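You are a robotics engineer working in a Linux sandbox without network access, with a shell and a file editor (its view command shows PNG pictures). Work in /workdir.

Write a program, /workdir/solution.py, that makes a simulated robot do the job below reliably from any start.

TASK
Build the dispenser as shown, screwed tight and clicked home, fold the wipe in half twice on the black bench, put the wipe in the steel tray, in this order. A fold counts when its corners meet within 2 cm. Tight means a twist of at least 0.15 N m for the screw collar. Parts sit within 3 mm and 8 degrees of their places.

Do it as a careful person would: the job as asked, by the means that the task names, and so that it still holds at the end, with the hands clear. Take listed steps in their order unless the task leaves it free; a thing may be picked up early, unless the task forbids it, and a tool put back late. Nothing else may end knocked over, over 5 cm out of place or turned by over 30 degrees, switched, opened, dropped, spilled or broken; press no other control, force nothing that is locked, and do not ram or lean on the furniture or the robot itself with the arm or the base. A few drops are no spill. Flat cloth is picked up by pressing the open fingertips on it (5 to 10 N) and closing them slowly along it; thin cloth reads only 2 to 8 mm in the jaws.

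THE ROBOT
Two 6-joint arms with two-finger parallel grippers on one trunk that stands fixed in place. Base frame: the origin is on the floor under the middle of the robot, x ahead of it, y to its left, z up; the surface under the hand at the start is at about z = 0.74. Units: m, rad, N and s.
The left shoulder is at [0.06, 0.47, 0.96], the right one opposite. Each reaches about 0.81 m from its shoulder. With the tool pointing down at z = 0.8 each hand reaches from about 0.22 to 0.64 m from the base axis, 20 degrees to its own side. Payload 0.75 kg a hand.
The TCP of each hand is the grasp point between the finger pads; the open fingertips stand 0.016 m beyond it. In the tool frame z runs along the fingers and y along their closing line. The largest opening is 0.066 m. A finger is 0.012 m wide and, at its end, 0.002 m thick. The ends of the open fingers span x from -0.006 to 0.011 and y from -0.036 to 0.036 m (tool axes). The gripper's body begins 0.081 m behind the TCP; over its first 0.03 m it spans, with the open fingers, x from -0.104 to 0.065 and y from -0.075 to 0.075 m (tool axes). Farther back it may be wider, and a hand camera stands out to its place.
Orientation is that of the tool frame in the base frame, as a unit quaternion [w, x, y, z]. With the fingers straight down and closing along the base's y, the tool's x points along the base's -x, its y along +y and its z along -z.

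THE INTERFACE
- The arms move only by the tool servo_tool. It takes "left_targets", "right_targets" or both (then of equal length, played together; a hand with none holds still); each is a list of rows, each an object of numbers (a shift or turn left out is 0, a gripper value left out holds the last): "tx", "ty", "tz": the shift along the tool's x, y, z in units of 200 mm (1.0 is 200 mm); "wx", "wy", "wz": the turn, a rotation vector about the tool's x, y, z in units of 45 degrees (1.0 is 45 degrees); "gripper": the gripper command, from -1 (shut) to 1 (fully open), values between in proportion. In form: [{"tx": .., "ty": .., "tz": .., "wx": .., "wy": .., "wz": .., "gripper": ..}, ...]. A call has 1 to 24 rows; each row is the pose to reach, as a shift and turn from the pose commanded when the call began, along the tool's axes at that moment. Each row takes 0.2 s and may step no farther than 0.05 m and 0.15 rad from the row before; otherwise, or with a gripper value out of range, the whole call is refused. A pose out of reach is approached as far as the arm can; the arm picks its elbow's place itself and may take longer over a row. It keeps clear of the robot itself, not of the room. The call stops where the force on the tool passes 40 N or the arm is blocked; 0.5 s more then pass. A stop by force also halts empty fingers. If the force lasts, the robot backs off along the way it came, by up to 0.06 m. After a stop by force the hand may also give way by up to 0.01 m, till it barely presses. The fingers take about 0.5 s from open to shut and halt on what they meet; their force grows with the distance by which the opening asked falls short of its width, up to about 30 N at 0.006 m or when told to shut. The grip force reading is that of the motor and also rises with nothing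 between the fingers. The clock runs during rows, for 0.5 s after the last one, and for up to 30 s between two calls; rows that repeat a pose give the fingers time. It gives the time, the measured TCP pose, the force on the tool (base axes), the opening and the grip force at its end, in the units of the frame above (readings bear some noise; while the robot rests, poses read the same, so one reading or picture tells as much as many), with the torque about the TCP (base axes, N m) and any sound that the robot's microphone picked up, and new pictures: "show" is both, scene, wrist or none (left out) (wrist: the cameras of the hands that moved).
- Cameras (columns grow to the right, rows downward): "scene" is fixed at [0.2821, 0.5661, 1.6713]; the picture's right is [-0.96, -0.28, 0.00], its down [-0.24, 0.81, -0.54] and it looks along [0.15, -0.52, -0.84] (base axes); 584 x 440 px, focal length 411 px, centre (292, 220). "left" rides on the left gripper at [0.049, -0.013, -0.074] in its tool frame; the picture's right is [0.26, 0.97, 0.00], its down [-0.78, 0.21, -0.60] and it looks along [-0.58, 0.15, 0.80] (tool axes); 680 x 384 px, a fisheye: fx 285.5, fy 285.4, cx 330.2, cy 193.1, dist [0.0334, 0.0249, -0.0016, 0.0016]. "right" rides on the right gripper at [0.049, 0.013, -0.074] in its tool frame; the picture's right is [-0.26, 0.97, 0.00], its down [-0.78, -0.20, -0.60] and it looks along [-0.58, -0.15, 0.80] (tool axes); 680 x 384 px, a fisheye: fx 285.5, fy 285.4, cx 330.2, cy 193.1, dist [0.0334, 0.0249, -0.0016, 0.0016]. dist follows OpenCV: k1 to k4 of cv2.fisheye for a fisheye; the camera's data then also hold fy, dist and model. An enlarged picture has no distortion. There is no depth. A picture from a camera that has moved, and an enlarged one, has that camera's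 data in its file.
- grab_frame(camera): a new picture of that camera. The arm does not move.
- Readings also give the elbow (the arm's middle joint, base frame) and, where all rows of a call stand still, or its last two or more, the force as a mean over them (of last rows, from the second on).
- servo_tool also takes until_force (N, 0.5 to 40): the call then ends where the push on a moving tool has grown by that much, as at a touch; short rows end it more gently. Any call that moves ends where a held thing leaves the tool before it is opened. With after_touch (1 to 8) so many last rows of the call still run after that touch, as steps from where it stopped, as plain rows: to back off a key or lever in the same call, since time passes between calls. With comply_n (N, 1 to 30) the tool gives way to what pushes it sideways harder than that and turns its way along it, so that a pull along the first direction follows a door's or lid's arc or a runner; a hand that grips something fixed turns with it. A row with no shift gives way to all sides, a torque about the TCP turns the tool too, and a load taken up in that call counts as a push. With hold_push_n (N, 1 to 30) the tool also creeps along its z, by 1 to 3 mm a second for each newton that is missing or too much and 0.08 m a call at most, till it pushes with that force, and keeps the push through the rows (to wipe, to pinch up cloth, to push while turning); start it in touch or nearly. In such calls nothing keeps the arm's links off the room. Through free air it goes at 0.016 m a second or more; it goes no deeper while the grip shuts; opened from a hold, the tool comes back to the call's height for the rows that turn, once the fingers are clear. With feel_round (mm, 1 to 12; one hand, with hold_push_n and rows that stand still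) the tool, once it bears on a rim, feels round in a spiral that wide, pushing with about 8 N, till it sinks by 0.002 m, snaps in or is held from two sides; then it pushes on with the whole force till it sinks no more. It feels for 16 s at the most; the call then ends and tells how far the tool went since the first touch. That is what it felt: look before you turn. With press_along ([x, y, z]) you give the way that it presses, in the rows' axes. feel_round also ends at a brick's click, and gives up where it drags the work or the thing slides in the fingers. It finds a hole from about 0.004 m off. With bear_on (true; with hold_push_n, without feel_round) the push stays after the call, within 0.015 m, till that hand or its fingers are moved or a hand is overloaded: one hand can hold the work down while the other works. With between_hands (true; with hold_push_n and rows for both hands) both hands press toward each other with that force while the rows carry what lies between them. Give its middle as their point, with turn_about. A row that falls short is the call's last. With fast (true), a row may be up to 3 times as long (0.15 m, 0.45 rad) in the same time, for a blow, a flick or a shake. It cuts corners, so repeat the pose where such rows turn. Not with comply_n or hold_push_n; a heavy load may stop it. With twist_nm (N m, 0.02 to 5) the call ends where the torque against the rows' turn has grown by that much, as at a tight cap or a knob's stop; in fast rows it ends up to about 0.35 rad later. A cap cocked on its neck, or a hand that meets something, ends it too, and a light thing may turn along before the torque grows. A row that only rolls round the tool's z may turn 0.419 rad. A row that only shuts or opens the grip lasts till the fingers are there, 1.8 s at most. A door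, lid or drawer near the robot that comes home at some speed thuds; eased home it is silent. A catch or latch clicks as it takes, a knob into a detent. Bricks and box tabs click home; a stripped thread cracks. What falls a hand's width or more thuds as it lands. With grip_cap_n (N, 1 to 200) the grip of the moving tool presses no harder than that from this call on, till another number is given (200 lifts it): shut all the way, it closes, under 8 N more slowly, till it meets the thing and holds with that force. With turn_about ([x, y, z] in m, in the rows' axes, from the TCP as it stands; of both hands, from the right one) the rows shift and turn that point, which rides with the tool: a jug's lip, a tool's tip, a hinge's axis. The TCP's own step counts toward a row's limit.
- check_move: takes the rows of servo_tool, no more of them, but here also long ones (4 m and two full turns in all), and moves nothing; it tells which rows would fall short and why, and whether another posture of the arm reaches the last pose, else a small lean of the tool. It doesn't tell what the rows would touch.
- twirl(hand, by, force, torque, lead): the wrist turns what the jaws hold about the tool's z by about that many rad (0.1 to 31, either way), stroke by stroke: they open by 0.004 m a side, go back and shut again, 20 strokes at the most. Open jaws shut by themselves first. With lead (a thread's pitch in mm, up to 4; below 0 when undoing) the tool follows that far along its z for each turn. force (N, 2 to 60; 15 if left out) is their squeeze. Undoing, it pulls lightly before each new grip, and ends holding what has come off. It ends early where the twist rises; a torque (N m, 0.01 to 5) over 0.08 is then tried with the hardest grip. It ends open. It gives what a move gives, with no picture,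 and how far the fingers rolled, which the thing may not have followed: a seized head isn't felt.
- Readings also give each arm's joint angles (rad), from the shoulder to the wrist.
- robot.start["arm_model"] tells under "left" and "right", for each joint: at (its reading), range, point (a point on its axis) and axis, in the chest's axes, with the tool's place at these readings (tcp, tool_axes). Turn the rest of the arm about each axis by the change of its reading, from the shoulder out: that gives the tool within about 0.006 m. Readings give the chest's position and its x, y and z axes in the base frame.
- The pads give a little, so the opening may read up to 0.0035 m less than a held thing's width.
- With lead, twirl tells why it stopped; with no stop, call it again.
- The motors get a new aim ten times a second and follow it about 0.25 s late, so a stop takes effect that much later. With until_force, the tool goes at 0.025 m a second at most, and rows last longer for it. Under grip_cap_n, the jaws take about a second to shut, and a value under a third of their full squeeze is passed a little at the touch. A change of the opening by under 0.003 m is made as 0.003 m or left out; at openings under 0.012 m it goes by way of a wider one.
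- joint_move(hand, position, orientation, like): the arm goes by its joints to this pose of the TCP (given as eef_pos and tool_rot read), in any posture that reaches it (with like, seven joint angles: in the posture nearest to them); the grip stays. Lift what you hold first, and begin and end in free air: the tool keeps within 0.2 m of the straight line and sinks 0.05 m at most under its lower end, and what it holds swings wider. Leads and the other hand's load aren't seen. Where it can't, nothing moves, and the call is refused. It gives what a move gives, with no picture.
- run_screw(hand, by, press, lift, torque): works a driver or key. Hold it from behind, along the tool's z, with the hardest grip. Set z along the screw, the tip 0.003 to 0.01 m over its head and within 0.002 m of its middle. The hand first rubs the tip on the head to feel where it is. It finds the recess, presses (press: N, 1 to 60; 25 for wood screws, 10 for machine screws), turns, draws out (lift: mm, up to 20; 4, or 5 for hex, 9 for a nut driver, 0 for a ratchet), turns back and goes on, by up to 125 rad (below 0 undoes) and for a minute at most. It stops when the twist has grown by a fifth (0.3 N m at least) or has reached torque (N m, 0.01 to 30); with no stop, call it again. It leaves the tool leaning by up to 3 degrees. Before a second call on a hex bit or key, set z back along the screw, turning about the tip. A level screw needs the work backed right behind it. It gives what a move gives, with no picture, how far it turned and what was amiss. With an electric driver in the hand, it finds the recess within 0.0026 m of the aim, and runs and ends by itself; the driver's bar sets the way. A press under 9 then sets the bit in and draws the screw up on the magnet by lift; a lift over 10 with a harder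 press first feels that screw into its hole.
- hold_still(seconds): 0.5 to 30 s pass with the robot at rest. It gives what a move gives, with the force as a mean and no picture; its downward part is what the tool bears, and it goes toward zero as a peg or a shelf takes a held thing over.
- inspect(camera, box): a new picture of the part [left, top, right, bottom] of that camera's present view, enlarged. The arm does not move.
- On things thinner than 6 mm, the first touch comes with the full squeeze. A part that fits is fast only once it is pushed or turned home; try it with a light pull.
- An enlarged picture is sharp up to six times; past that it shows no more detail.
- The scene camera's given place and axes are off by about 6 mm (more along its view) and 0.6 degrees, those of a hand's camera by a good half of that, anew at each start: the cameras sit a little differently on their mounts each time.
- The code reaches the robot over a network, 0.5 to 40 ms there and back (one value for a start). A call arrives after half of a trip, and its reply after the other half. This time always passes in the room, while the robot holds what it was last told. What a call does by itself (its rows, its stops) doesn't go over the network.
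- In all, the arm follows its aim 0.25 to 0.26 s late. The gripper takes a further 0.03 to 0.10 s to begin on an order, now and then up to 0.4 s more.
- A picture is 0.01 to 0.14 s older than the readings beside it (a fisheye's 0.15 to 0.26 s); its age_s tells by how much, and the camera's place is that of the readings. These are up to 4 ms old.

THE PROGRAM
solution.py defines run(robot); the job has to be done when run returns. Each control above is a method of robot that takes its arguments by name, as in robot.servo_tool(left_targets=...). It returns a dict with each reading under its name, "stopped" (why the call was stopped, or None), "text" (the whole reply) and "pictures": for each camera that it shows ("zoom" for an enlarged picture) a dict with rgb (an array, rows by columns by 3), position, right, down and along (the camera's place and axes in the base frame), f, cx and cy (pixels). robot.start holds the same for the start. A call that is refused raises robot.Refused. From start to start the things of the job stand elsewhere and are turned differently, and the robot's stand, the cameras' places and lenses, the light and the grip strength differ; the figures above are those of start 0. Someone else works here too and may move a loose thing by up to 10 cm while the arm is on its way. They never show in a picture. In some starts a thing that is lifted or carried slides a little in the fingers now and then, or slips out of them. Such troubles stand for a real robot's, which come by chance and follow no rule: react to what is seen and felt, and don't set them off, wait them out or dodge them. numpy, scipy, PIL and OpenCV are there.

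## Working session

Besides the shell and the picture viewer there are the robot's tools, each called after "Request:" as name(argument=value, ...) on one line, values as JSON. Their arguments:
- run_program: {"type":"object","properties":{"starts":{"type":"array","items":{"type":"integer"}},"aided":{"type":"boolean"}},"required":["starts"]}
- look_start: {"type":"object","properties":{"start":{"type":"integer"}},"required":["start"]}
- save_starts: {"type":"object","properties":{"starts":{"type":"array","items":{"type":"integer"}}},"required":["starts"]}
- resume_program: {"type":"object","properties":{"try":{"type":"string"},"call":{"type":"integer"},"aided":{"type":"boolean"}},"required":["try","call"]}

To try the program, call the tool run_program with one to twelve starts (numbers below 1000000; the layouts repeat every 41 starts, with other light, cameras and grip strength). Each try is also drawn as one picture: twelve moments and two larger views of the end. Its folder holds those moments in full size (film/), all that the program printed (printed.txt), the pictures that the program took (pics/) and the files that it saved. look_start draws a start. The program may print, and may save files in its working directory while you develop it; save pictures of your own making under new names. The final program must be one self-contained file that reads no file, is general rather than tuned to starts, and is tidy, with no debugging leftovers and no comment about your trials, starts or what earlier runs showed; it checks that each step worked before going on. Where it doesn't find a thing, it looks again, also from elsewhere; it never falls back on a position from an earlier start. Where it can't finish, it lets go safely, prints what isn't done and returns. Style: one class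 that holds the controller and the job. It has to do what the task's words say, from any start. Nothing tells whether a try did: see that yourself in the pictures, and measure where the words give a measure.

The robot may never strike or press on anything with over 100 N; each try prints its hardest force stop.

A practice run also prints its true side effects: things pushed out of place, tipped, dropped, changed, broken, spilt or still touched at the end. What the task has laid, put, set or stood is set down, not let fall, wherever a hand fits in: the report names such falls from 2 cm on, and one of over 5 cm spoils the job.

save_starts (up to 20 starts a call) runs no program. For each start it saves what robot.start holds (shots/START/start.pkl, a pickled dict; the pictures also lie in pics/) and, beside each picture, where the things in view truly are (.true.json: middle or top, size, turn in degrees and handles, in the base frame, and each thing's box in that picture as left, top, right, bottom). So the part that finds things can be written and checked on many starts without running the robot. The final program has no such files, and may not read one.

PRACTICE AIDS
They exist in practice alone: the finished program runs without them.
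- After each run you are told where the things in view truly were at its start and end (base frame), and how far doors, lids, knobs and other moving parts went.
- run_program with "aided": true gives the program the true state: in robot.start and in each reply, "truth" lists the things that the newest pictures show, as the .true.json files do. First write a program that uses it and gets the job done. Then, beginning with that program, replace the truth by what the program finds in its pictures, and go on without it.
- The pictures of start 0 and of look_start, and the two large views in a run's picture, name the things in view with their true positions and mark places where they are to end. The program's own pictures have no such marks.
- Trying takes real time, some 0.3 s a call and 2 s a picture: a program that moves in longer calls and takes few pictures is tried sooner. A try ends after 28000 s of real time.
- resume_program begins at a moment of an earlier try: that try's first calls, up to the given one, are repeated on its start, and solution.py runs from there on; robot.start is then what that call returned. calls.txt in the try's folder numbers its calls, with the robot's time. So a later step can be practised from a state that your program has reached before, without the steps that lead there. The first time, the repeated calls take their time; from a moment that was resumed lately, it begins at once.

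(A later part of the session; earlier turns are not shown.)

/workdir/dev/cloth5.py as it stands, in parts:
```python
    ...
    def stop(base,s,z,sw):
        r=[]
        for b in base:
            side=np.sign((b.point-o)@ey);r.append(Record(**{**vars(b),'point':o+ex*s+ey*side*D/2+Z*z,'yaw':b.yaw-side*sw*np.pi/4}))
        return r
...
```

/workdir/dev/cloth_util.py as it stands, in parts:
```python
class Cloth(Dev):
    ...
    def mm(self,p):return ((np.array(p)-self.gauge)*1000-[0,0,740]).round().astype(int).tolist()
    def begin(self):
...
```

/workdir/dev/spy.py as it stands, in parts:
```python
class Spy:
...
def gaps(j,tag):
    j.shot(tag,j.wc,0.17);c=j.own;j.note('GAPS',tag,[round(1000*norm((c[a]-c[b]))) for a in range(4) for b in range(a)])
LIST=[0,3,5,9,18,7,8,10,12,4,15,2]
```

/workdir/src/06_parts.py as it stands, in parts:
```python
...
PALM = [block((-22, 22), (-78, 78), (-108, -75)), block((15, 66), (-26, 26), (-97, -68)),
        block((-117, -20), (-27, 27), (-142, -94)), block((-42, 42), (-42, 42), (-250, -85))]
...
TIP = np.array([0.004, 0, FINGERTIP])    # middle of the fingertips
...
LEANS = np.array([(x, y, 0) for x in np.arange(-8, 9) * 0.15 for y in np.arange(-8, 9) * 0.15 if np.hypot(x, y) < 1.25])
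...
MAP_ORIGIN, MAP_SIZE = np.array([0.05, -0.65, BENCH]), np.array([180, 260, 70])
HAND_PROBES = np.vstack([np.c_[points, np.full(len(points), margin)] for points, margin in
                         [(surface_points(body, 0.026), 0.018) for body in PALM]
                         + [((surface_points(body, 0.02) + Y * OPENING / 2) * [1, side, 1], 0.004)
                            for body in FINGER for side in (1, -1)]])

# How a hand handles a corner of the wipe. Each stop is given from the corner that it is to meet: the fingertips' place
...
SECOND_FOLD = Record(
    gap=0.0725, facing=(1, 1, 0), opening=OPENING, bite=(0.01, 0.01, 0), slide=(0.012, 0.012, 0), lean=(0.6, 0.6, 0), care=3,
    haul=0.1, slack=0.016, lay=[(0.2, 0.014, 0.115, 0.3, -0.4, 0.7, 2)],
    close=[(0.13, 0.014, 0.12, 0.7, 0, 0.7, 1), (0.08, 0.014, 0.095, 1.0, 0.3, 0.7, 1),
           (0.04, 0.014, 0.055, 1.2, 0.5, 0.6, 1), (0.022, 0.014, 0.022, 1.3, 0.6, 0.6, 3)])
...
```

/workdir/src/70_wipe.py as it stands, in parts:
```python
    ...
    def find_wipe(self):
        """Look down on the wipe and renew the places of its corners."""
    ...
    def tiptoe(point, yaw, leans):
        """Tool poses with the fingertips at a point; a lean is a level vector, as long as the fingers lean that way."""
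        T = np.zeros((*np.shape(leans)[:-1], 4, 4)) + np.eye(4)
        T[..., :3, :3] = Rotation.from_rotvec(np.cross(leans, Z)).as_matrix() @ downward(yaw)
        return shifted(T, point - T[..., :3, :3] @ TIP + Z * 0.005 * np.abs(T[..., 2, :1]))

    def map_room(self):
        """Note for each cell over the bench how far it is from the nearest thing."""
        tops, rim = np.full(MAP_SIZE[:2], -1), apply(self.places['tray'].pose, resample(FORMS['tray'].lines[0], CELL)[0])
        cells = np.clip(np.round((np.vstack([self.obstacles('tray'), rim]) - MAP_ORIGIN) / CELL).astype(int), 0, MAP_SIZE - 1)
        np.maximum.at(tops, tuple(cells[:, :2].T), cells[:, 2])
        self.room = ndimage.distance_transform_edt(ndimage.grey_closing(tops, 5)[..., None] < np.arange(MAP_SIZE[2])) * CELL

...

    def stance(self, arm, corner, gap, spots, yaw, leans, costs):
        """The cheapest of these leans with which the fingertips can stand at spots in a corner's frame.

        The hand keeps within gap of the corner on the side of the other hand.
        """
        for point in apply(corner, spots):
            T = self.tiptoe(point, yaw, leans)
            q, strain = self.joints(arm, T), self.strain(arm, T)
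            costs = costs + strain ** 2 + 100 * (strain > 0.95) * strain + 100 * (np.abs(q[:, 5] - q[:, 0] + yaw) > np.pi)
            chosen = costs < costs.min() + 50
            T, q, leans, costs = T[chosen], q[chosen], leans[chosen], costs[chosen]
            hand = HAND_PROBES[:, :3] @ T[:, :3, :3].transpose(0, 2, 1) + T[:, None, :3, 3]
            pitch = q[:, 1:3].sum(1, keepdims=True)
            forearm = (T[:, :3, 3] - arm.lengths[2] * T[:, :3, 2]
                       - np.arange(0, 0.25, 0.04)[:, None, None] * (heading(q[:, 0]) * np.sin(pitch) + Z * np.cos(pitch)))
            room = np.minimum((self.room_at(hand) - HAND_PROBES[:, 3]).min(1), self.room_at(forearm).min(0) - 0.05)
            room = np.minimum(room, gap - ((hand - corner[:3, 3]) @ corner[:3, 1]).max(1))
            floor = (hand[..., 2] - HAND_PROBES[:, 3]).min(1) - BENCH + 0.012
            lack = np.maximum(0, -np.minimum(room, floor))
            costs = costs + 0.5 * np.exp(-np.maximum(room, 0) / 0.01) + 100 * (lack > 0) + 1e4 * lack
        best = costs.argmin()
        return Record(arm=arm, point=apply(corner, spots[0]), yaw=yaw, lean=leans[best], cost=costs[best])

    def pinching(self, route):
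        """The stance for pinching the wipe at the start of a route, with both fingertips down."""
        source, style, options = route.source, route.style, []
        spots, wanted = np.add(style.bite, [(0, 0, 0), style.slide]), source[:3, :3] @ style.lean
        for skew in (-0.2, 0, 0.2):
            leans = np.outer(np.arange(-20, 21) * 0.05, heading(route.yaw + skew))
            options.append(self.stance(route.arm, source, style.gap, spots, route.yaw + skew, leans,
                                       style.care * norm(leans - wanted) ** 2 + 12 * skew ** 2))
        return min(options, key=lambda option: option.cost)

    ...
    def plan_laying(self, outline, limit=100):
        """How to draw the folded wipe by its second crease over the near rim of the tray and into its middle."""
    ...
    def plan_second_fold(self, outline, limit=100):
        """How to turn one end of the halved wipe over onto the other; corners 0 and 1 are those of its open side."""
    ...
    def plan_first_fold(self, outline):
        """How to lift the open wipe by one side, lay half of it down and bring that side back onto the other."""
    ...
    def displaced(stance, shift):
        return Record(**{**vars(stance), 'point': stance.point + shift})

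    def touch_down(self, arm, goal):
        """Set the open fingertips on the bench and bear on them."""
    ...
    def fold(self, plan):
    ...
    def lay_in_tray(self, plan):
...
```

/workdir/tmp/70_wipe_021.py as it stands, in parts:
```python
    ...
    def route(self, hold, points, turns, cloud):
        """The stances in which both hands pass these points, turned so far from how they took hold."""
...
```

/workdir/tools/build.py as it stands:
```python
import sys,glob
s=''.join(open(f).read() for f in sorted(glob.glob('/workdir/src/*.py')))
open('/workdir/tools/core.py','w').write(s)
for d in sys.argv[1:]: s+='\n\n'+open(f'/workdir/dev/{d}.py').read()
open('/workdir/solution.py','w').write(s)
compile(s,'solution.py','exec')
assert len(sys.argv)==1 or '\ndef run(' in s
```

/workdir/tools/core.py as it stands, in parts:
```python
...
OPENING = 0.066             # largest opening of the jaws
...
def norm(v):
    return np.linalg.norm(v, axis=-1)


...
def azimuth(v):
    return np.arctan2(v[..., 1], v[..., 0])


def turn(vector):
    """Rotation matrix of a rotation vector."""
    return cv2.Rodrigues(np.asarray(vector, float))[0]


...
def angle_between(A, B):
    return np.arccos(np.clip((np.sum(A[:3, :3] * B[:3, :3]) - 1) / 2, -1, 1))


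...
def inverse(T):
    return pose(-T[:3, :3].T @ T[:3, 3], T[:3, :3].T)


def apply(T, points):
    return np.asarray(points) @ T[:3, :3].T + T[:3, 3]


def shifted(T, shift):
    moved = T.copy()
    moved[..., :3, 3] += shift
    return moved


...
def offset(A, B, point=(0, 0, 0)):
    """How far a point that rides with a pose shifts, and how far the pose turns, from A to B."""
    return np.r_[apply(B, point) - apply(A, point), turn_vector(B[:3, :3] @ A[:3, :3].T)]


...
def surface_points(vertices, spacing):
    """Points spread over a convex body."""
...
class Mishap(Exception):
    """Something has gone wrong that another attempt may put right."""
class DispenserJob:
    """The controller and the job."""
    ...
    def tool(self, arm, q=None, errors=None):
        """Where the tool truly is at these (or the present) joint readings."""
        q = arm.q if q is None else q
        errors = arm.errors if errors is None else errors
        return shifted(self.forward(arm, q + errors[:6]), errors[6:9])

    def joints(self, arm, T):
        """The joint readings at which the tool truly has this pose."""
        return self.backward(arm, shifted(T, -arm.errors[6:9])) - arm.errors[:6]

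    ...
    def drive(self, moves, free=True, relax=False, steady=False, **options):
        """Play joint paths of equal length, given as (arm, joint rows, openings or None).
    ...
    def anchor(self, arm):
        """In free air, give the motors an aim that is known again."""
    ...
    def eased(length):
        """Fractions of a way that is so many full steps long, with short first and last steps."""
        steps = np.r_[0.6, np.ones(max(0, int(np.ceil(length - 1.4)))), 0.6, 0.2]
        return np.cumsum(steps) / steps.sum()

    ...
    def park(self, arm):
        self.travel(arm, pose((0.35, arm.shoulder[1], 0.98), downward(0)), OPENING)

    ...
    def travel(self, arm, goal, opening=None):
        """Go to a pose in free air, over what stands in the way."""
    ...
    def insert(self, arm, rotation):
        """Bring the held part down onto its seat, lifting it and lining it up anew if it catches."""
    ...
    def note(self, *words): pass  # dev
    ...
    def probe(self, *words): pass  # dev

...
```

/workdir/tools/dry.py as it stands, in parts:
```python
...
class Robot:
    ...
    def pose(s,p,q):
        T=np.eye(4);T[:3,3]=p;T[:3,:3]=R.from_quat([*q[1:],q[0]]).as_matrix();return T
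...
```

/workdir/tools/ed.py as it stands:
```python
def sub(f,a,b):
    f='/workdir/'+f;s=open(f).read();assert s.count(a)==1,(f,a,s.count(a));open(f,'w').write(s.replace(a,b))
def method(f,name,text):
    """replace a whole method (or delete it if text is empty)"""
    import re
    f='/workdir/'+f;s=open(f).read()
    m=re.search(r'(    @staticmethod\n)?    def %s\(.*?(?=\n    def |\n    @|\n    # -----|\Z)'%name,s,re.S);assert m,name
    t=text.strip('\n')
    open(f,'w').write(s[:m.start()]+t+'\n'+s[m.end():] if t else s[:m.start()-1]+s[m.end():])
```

View /workdir/tmp/m.jpg

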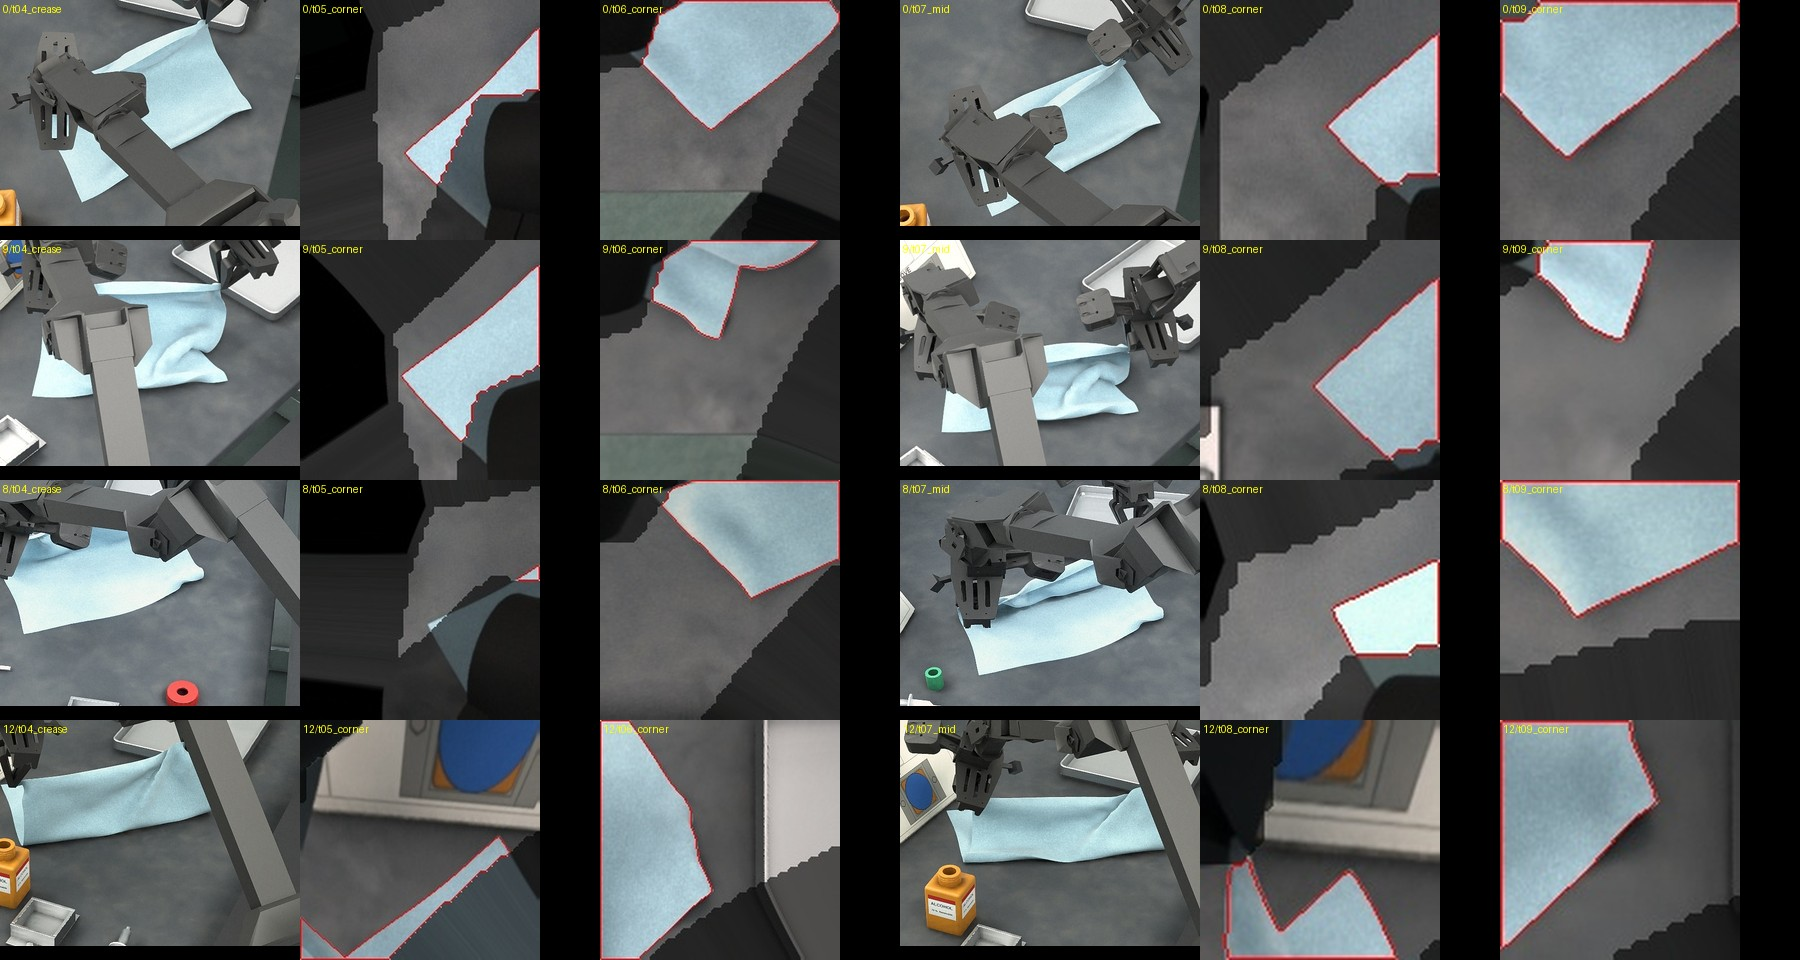

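```bash
cd /workdir
python - <<'E'
import sys;sys.path.insert(0,'tools')
from ed import *
sub('src/06_parts.py','''HAND_PROBES = np.vstack([np.c_[points, np.full(len(points), margin)] for points, margin in
                         [(surface_points(body, 0.026), 0.018) for body in PALM]
                         + [((surface_points(body, 0.02) + Y * OPENING / 2) * [1, side, 1], 0.004)
                            for body in FINGER for side in (1, -1)]])
''','''# Points on the hand, the room that each needs, and how far it moves along y as the jaws open.
HAND_PROBES = np.array([(*point, 0.018, 0) for body in PALM for point in surface_points(body, 0.026)]
                       + [(*point * [1, side, 1], 0.004, side / 2) for body in FINGER for point in surface_points(body, 0.02)
                          for side in (1, -1)])
''')
f='src/70_wipe.py'
sub(f,"def stance(self, arm, corner, gap, spots, yaw, leans, costs):","def stance(self, arm, corner, gap, spots, yaw, leans, costs, opening=0.02):")
sub(f,"        for point in apply(corner, spots):\n","        probes = HAND_PROBES[:, :3] + np.outer(HAND_PROBES[:, 4], Y * opening)\n        for point in apply(corner, spots):\n")
sub(f,"hand = HAND_PROBES[:, :3] @ T","hand = probes @ T")
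sub(f,"+ 12 * skew ** 2))","+ 12 * skew ** 2, style.opening))")
method(f,'carry','''    def posture(self, stance):
        return self.joints(stance.arm, self.tiptoe(stance.point, stance.yaw, stance.lean))

    def carry(self, stops, speed=0.016):
        """Move the hands together through the stops, each a list of stances; the fingertips go straight."""
        arms, postures, rows = [stance.arm for stance in stops[0]], np.array([list(map(self.posture, stop)) for stop in stops]), []
        for before, after in zip(postures, postures[1:]):
            ends = [(self.tool(arm, a), self.tool(arm, b)) for arm, a, b in zip(arms, before, after)]
            for share in self.eased(max(max(norm(offset(A, B, TIP)[:3]) / speed, angle_between(A, B) / 0.08) for A, B in ends)):
                poses = map(self.tool, arms, before + share * (after - before))
                rows.append([self.joints(arm, shifted(T, apply(A + share * (B - A) - T, TIP))) for arm, T, (A, B) in zip(arms, poses, ends)])
        paths = np.swapaxes(rows, 0, 1)
        for _ in range(4):
            if not self.drive([(arm, path, None) for arm, path in zip(arms, paths)], free=False)['stopped']:
                return
            paths = paths[:, sum(norm(path - arm.q) for arm, path in zip(arms, paths)).argmin():]
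        raise Mishap('a hand is blocked')
''')
E
cat > dev/cloth10.py <<'E'
def variant(k):
    S=SECOND_FOLD;S.slack=0.024;sw=(0.7,0.3)[k//6]
    S.lay=[(0.27,0.016,0.045,0,0,0.6,2),(0.21,0.016,0.08,0.2*sw,0,0.7,2),(0.15,0.016,0.085,0.5*sw,0.2,0.7,2)]
    S.close=[(0.09,0.016,0.07,0.8*sw,0.4,0.7,1),(0.055,0.016,0.042,0.95*sw,0.55,0.6,1),(0.03,0.016,0.02,sw,0.6,0.6,3)]
def passing(j,route,stop):
    s=DispenserJob.passing(j,route,stop)
    if route.style is SECOND_FOLD and stop[0]<0.1:s.point=s.point+route.target[:3,0]*0.012*(0.6-s.lean@route.target[:3,0])
    return s
Cloth.passing=passing
def poise(j,arm,points,other,share):
    """stance for points, keeping to own side of a plane between them and the other hand's point"""
    points=np.array(points);mid=points.mean(0);F=pose(points[np.argmin(norm(points-other))],turn(Z*(azimuth(other-mid)-np.pi/2)))
    gap=(other-F[:3,3])@F[:3,1]*share;way=azimuth(mid-arm.shoulder)
    s=min([j.stance(arm,F,gap,apply(inverse(F),points),way+yaw,LEANS,norm(LEANS-F[:3,1]*0.5)**2+0.1*yaw**2,0) for yaw in np.arange(-4,5)*0.5],key=lambda s:s.cost)
    j.note('poise',arm.name,s.cost,np.degrees(s.yaw),s.lean@F[:3,:3]);return s
def land(j,s):
    j.travel(s.arm,j.tiptoe(s.point+Z*0.05,s.yaw,s.lean),0.001);j.touch_down(s.arm,j.tiptoe(s.point,s.yaw,s.lean))
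    return offset(j.tiptoe(s.point,s.yaw,s.lean),j.tool(s.arm),TIP)[2]
def iron(j,jobs,mode):
    """jobs: (stance, strokes)"""
    zs=[land(j,s) for s,_ in jobs]
    def at(i,u,h):return [j.displaced(s,st[i][0]+u*(st[i][1]-st[i][0])-s.point+Z*(z+h)) for (s,st),z in zip(jobs,zs)]
    for i in range(len(jobs[0][1])):
        if i:j.carry([at(i-1,1,0.045),at(i,0,0.045),at(i,0,0.01)],0.025)
        if mode=='hover':path=[at(i,0,0.01 if i else 0),at(i,0,0.004),at(i,1,0.004)]
        else:path=[at(i,0,0.01 if i else 0),at(i,0,0.008)]+[at(i,u,h) for u in np.linspace(0,0.72,5)[1:] for h in (0.008,-0.001,0.008)]+[at(i,1,0.008)]
        j.carry(path,0.012);j.note('stroke',[(offset(j.tiptoe(s.point,s.yaw,s.lean),j.tool(s.arm),TIP)[:3],s.arm.force) for s in path[-1]])
        j.carry([path[-1],at(i,1,0.045)],0.025);j.probe('wipe','iron%d'%i,[jobs[0][0].arm])
def held_iron(j,arm,spot,strokes,mode):
    other=j.left if arm is j.right else j.right;strokes=np.array(strokes)
    h=poise(j,other,[spot],strokes[:,0].mean(0),0.4);s=poise(j,arm,strokes.reshape(-1,3),spot,0.4)
    j.travel(arm,j.tiptoe(strokes[0,1]+Z*0.06,s.yaw,s.lean),0.001)
    land(j,h);iron(j,[(s,strokes)],mode);j.carry([[h],[j.displaced(h,Z*0.05)]]);j.anchor(other)
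def main(j,robot):
    L,R=j.arms;j.robot=Spy(robot,j);j.begin();k=LIST.index(j.layout);variant(k);j.map_room()
    j.phase=1;p=j.plan_first_fold(j.wipe);j.note('PLAN',p.cost,j.mm(p.result));j.fold(p)
    S=[apply(r.target,[[(0.055,0.055,0),(-0.015,-0.015,0)],[(0.018,0.08,0),(0.006,-0.02,0)]]) for r in p.routes]
    if k%3==2:
        for r,st in zip(p.routes,S):held_iron(j,r.arm,apply(r.target,(0.07,0.16,0)),st,'hover')
    else:iron(j,[(poise(j,r.arm,st.reshape(-1,3),o[1,0],0.45),st) for r,st,o in zip(p.routes,S,S[::-1])],('hover','pat')[k%3])
    j.phase=2;j.find_wipe();gaps(j,'fold1');j.note('OUTLINE',j.mm(j.wipe))
    p=j.plan_second_fold(j.wipe,1500);j.note('PLAN',p.cost);j.fold(p)
    C=min([r.target for r in p.routes],key=lambda T:norm(T[:3,3]-p.result[0]))
    held_iron(j,L if C[1,0]<0 else R,apply(C,(0.125,0.06,0)),apply(C,[[(0.07,0.02,0),(-0.025,0,0)],[(0.065,0.07,0),(-0.025,0.07,0)],[(0.065,0.12,0),(-0.025,0.14,0)],[(0.05,0.05,0),(-0.02,-0.02,0)]]),('hover','pat')[k%2])
    j.phase=3;j.find_wipe();j.park(R);gaps(j,'fold2');j.note('OUTLINE',j.mm(j.wipe))
    p=j.plan_laying(j.wipe,300);j.note('PLAN',p.cost);j.lay_in_tray(p)
    j.park(R);gaps(j,'tray')
E
export OMP_NUM_THREADS=1 OPENBLAS_NUM_THREADS=1; python tools/build.py cache util cloth_util spy cloth10 && for s in 5 3; do python tools/dry.py $s; grep -E "PLAN|poise|Error|line |GAPS" tmp/dry/log.txt | cut -c1-200; done
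```

```text
4 6s PLAN 11.6160 ((526 189 0) (312 -25 0) (415 -128 0) (629 87 0))
50 59s poise right 0.2926 108.2723 [-0.119  0.607  0.   ]
50 59s poise left 0.6884 21.1384 [-0.177  0.414  0.   ]
73 100s poise left 0.6144 -19.5478 [-0.48  0.39  0.  ]
73 100s poise right 463.2237 88.0468 [-0.158  0.394  0.   ]
107 151s GAPS fold1 (303 433 304 303 424 302)
107 151s PLAN 9.6500
151 201s poise right 0.3355 80.5621 [0.258 0.765 0.   ]
151 201s poise left 513.2153 -71.2305 [-0.299  0.541  0.   ]
195 278s GAPS fold2 (303 433 304 303 424 302)
195 278s PLAN 2.0175
215 307s GAPS tray (303 433 304 303 424 302)
4 7s PLAN 10.7762 ((524 149 0) (310 -65 0) (412 -168 0) (627 47 0))
49 58s poise left 0.5955 -40.9924 [-244.7  229.4    0. ]
49 58s poise right 0.4650 -12.1732 [-248.6  225.2    0. ]
83 121s GAPS fold1 (302 433 303 304 424 303)
83 121s PLAN 8.3339
127 169s poise right 0.3566 107.2274 [0.372 0.668 0.   ]
127 169s poise left 704.9912 -75.2549 [-0.299  0.541  0.   ]
175 274s GAPS fold2 (302 433 303 304 424 303)
175 274s PLAN 1.3756
195 303s GAPS tray (302 433 303 304 424 303)
```

```bash
cd /workdir && ls -la . src dev tools tmp | head -150 && wc -l src/*.py dev/*.py
```

```text
.:
total 220
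drwxr-xr-x  10 agent agent   4096 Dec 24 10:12 .
drwxr-xr-x  22 root  root    4096 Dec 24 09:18 ..
drwxr-xr-x   2 agent agent   4096 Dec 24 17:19 dev
drwxr-xr-x   2 agent agent   4096 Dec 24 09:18 pics
drwxr-xr-x 158 agent agent   4096 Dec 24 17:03 runs
drwxr-xr-x  22 agent agent   4096 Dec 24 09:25 shots
-rw-r--r--   1 agent agent 175682 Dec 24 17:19 solution.py
drwxr-xr-x   2 agent agent   4096 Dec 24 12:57 src
drwxr-xr-x   3 agent agent   4096 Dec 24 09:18 start0
drwxr-xr-x   3 agent agent   4096 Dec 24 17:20 tmp
drwxr-xr-x   2 agent agent   4096 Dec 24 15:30 tools

dev:
total 148
drwxr-xr-x  2 agent agent  4096 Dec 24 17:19 .
drwxr-xr-x 10 agent agent  4096 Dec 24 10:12 ..
-rw-r--r--  1 agent agent   256 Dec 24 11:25 asm1.py
-rw-r--r--  1 agent agent 54975 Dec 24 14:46 cache.py
-rw-r--r--  1 agent agent  4303 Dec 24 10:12 cloth1.py
-rw-r--r--  1 agent agent  3647 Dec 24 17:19 cloth10.py
-rw-r--r--  1 agent agent  3058 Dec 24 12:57 cloth2.py
-rw-r--r--  1 agent agent  4527 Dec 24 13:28 cloth3.py
-rw-r--r--  1 agent agent  1329 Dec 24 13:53 cloth4.py
-rw-r--r--  1 agent agent  3533 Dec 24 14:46 cloth5.py
-rw-r--r--  1 agent agent  3583 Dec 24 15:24 cloth6.py
-rw-r--r--  1 agent agent  1815 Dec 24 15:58 cloth7.py
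-rw-r--r--  1 agent agent  3161 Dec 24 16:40 cloth8.py
-rw-r--r--  1 agent agent  1405 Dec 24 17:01 cloth9.py
-rw-r--r--  1 agent agent  3411 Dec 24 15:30 cloth_util.py
-rw-r--r--  1 agent agent   878 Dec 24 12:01 fine1.py
-rw-r--r--  1 agent agent  1005 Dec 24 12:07 fine2.py
-rw-r--r--  1 agent agent  1966 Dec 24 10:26 grip1.py
-rw-r--r--  1 agent agent  1295 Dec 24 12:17 peck1.py
-rw-r--r--  1 agent agent  1608 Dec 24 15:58 spy.py
-rw-r--r--  1 agent agent  1188 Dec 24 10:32 survey0.py
-rw-r--r--  1 agent agent  4024 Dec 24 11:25 util.py

src:
total 140
drwxr-xr-x  2 agent agent  4096 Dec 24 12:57 .
drwxr-xr-x 10 agent agent  4096 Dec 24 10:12 ..
-rw-r--r--  1 agent agent  3572 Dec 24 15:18 00_head.py
-rw-r--r--  1 agent agent  3315 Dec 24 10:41 05_shapes.py
-rw-r--r--  1 agent agent  8344 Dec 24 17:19 06_parts.py
-rw-r--r--  1 agent agent  1422 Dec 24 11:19 10_class.py
-rw-r--r--  1 agent agent 12551 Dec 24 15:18 20_arm.py
-rw-r--r--  1 agent agent 13068 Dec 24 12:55 30_vision.py
-rw-r--r--  1 agent agent 12427 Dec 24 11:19 40_survey.py
-rw-r--r--  1 agent agent  6479 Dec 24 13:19 50_plan.py
-rw-r--r--  1 agent agent 25664 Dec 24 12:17 60_build.py
-rw-r--r--  1 agent agent 21165 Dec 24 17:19 70_wipe.py

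tmp:
total 3500
drwxr-xr-x  3 agent agent    4096 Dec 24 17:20 .
drwxr-xr-x 10 agent agent    4096 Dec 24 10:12 ..
-rw-r--r--  1 agent agent    8058 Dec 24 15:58 06_parts_024.py
-rw-r--r--  1 agent agent   11197 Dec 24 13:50 70_wipe_020.py
-rw-r--r--  1 agent agent   19465 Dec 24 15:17 70_wipe_021.py
-rw-r--r--  1 agent agent   18457 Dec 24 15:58 70_wipe_024.py
-rw-r--r--  1 agent agent  576456 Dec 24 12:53 a.png
-rw-r--r--  1 agent agent    1201 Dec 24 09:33 an1.py
-rw-r--r--  1 agent agent    1268 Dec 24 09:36 an2.py
-rw-r--r--  1 agent agent    2301 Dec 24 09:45 an3.py
-rw-r--r--  1 agent agent    2723 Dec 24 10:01 an4.py
-rw-r--r--  1 agent agent    1381 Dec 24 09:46 an5.py
-rw-r--r--  1 agent agent    1355 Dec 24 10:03 an6.py
-rw-r--r--  1 agent agent    1741 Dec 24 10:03 an7.py
-rw-r--r--  1 agent agent     932 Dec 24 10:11 an8.py
-rw-r--r--  1 agent agent 2112091 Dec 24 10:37 b.png
-rw-r--r--  1 agent agent     976 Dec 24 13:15 c1.py
-rw-r--r--  1 agent agent     866 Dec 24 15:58 c2.py
-rw-r--r--  1 agent agent     571 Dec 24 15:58 c3.py
-rw-r--r--  1 agent agent     760 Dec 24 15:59 c3_0.txt
-rw-r--r--  1 agent agent     772 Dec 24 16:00 c3_10.txt
-rw-r--r--  1 agent agent     769 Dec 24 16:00 c3_12.txt
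-rw-r--r--  1 agent agent     770 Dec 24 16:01 c3_15.txt
-rw-r--r--  1 agent agent     768 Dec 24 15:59 c3_18.txt
-rw-r--r--  1 agent agent     763 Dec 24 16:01 c3_2.txt
-rw-r--r--  1 agent agent     763 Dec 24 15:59 c3_3.txt
-rw-r--r--  1 agent agent     765 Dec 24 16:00 c3_4.txt
-rw-r--r--  1 agent agent     763 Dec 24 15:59 c3_5.txt
-rw-r--r--  1 agent agent     762 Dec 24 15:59 c3_7.txt
-rw-r--r--  1 agent agent     768 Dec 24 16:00 c3_8.txt
-rw-r--r--  1 agent agent     763 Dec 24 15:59 c3_9.txt
-rw-r--r--  1 agent agent     833 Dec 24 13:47 d1.py
-rw-r--r--  1 agent agent     534 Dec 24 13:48 d2.py
-rw-r--r--  1 agent agent     681 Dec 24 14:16 d3.py
-rw-r--r--  1 agent agent     679 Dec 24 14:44 d4.py
-rw-r--r--  1 agent agent     751 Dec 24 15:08 d5.py
-rw-r--r--  1 agent agent     475 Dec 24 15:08 d6.py
drwxr-xr-x  2 agent agent    4096 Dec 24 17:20 dry
-rw-r--r--  1 agent agent     554 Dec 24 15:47 e1.py
-rw-r--r--  1 agent agent     731 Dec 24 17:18 e2.py
-rw-r--r--  1 agent agent     402 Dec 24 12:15 e3.py
-rw-r--r--  1 agent agent     560 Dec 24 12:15 e4.py
-rw-r--r--  1 agent agent     776 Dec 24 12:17 e5.py
-rw-r--r--  1 agent agent    1065 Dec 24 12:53 e6.py
-rw-r--r--  1 agent agent     852 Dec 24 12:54 e7.py
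-rw-r--r--  1 agent agent    1035 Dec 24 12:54 e8.py
-rw-r--r--  1 agent agent    8658 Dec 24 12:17 ed1.py
-rw-r--r--  1 agent agent    1230 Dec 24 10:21 f1.py
-rw-r--r--  1 agent agent    4232 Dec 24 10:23 f2.py
-rw-r--r--  1 agent agent    1436 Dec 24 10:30 g1.py
-rw-r--r--  1 agent agent  289038 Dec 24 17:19 m.jpg
-rw-r--r--  1 agent agent  240046 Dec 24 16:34 m2.jpg
-rw-r--r--  1 agent agent    1548 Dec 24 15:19 o1
-rw-r--r--  1 agent agent     745 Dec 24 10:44 o1.txt
-rw-r--r--  1 agent agent     811 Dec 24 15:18 o2
-rw-r--r--  1 agent agent     750 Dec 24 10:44 o2.txt
-rw-r--r--  1 agent agent    1335 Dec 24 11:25 p1.py
-rw-r--r--  1 agent agent     881 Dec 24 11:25 p2.py
-rw-r--r--  1 agent agent    5562 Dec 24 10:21 poses.pkl
-rw-r--r--  1 agent agent    1940 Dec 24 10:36 s1.py
-rw-r--r--  1 agent agent     642 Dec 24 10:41 s2.py
-rw-r--r--  1 agent agent    1119 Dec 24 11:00 st1.py
-rw-r--r--  1 agent agent     680 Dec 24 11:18 st2.py
-rw-r--r--  1 agent agent    1243 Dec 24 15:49 v1.py
-rw-r--r--  1 agent agent     831 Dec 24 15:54 v2.py
-rw-r--r--  1 agent agent    2813 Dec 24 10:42 world1.pkl
-rw-r--r--  1 agent agent    2813 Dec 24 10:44 world10.pkl
-rw-r--r--  1 agent agent    2813 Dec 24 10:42 world11.pkl
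-rw-r--r--  1 agent agent    2813 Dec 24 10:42 world12.pkl
-rw-r--r--  1 agent agent    2813 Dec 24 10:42 world13.pkl
-rw-r--r--  1 agent agent    2813 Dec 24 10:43 world14.pkl
-rw-r--r--  1 agent agent    2813 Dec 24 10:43 world16.pkl
-rw-r--r--  1 agent agent    2813 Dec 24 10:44 world19.pkl
-rw-r--r--  1 agent agent    2813 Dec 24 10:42 world2.pkl
-rw-r--r--  1 agent agent    2813 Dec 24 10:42 world5.pkl
-rw-r--r--  1 agent agent    2813 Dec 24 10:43 world6.pkl
-rw-r--r--  1 agent agent    2813 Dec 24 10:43 world8.pkl

tools:
total 172
drwxr-xr-x  2 agent agent   4096 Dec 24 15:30 .
drwxr-xr-x 10 agent agent   4096 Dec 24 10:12 ..
-rw-r--r--  1 agent agent   5532 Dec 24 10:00 ba.py
-rw-r--r--  1 agent agent    322 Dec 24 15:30 build.py
-rw-r--r--  1 agent agent    624 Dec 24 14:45 cache.py
-rw-r--r--  1 agent agent    507 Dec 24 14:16 cl.py
-rw-r--r--  1 agent agent 108007 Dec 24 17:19 core.py
-rw-r--r--  1 agent agent   2938 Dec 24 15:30 dry.py
-rw-r--r--  1 agent agent    506 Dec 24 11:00 ed.py
-rw-r--r--  1 agent agent   1329 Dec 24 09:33 kin.py
-rw-r--r--  1 agent agent    843 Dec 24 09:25 lay.py
-rwxr-xr-x  1 agent agent    197 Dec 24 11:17 lg.sh
-rw-r--r--  1 agent agent    497 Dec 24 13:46 m.py
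   105 src/00_head.py
    72 src/05_shapes.py
   107 src/06_parts.py
    34 src/10_class.py
   225 src/20_arm.py
   223 src/30_vision.py
   199 src/40_survey.py
   106 src/50_plan.py
   466 src/60_build.py
   348 src/70_wipe.py
     6 dev/asm1.py
     1 dev/cache.py
    53 dev/cloth1.py
    47 dev/cloth10.py
    45 dev/cloth2.py
    54 dev/cloth3.py
    18 dev/cloth4.py
    55 dev/cloth5.py
    54 dev/cloth6.py
    23 dev/cloth7.py
    45 dev/cloth8.py
    21 dev/cloth9.py
    43 dev/cloth_util.py
    15 dev/fine1.py
    15 dev/fine2.py
    27 dev/grip1.py
    19 dev/peck1.py
    29 dev/spy.py
    15 dev/survey0.py
    55 dev/util.py
  2525 total
```

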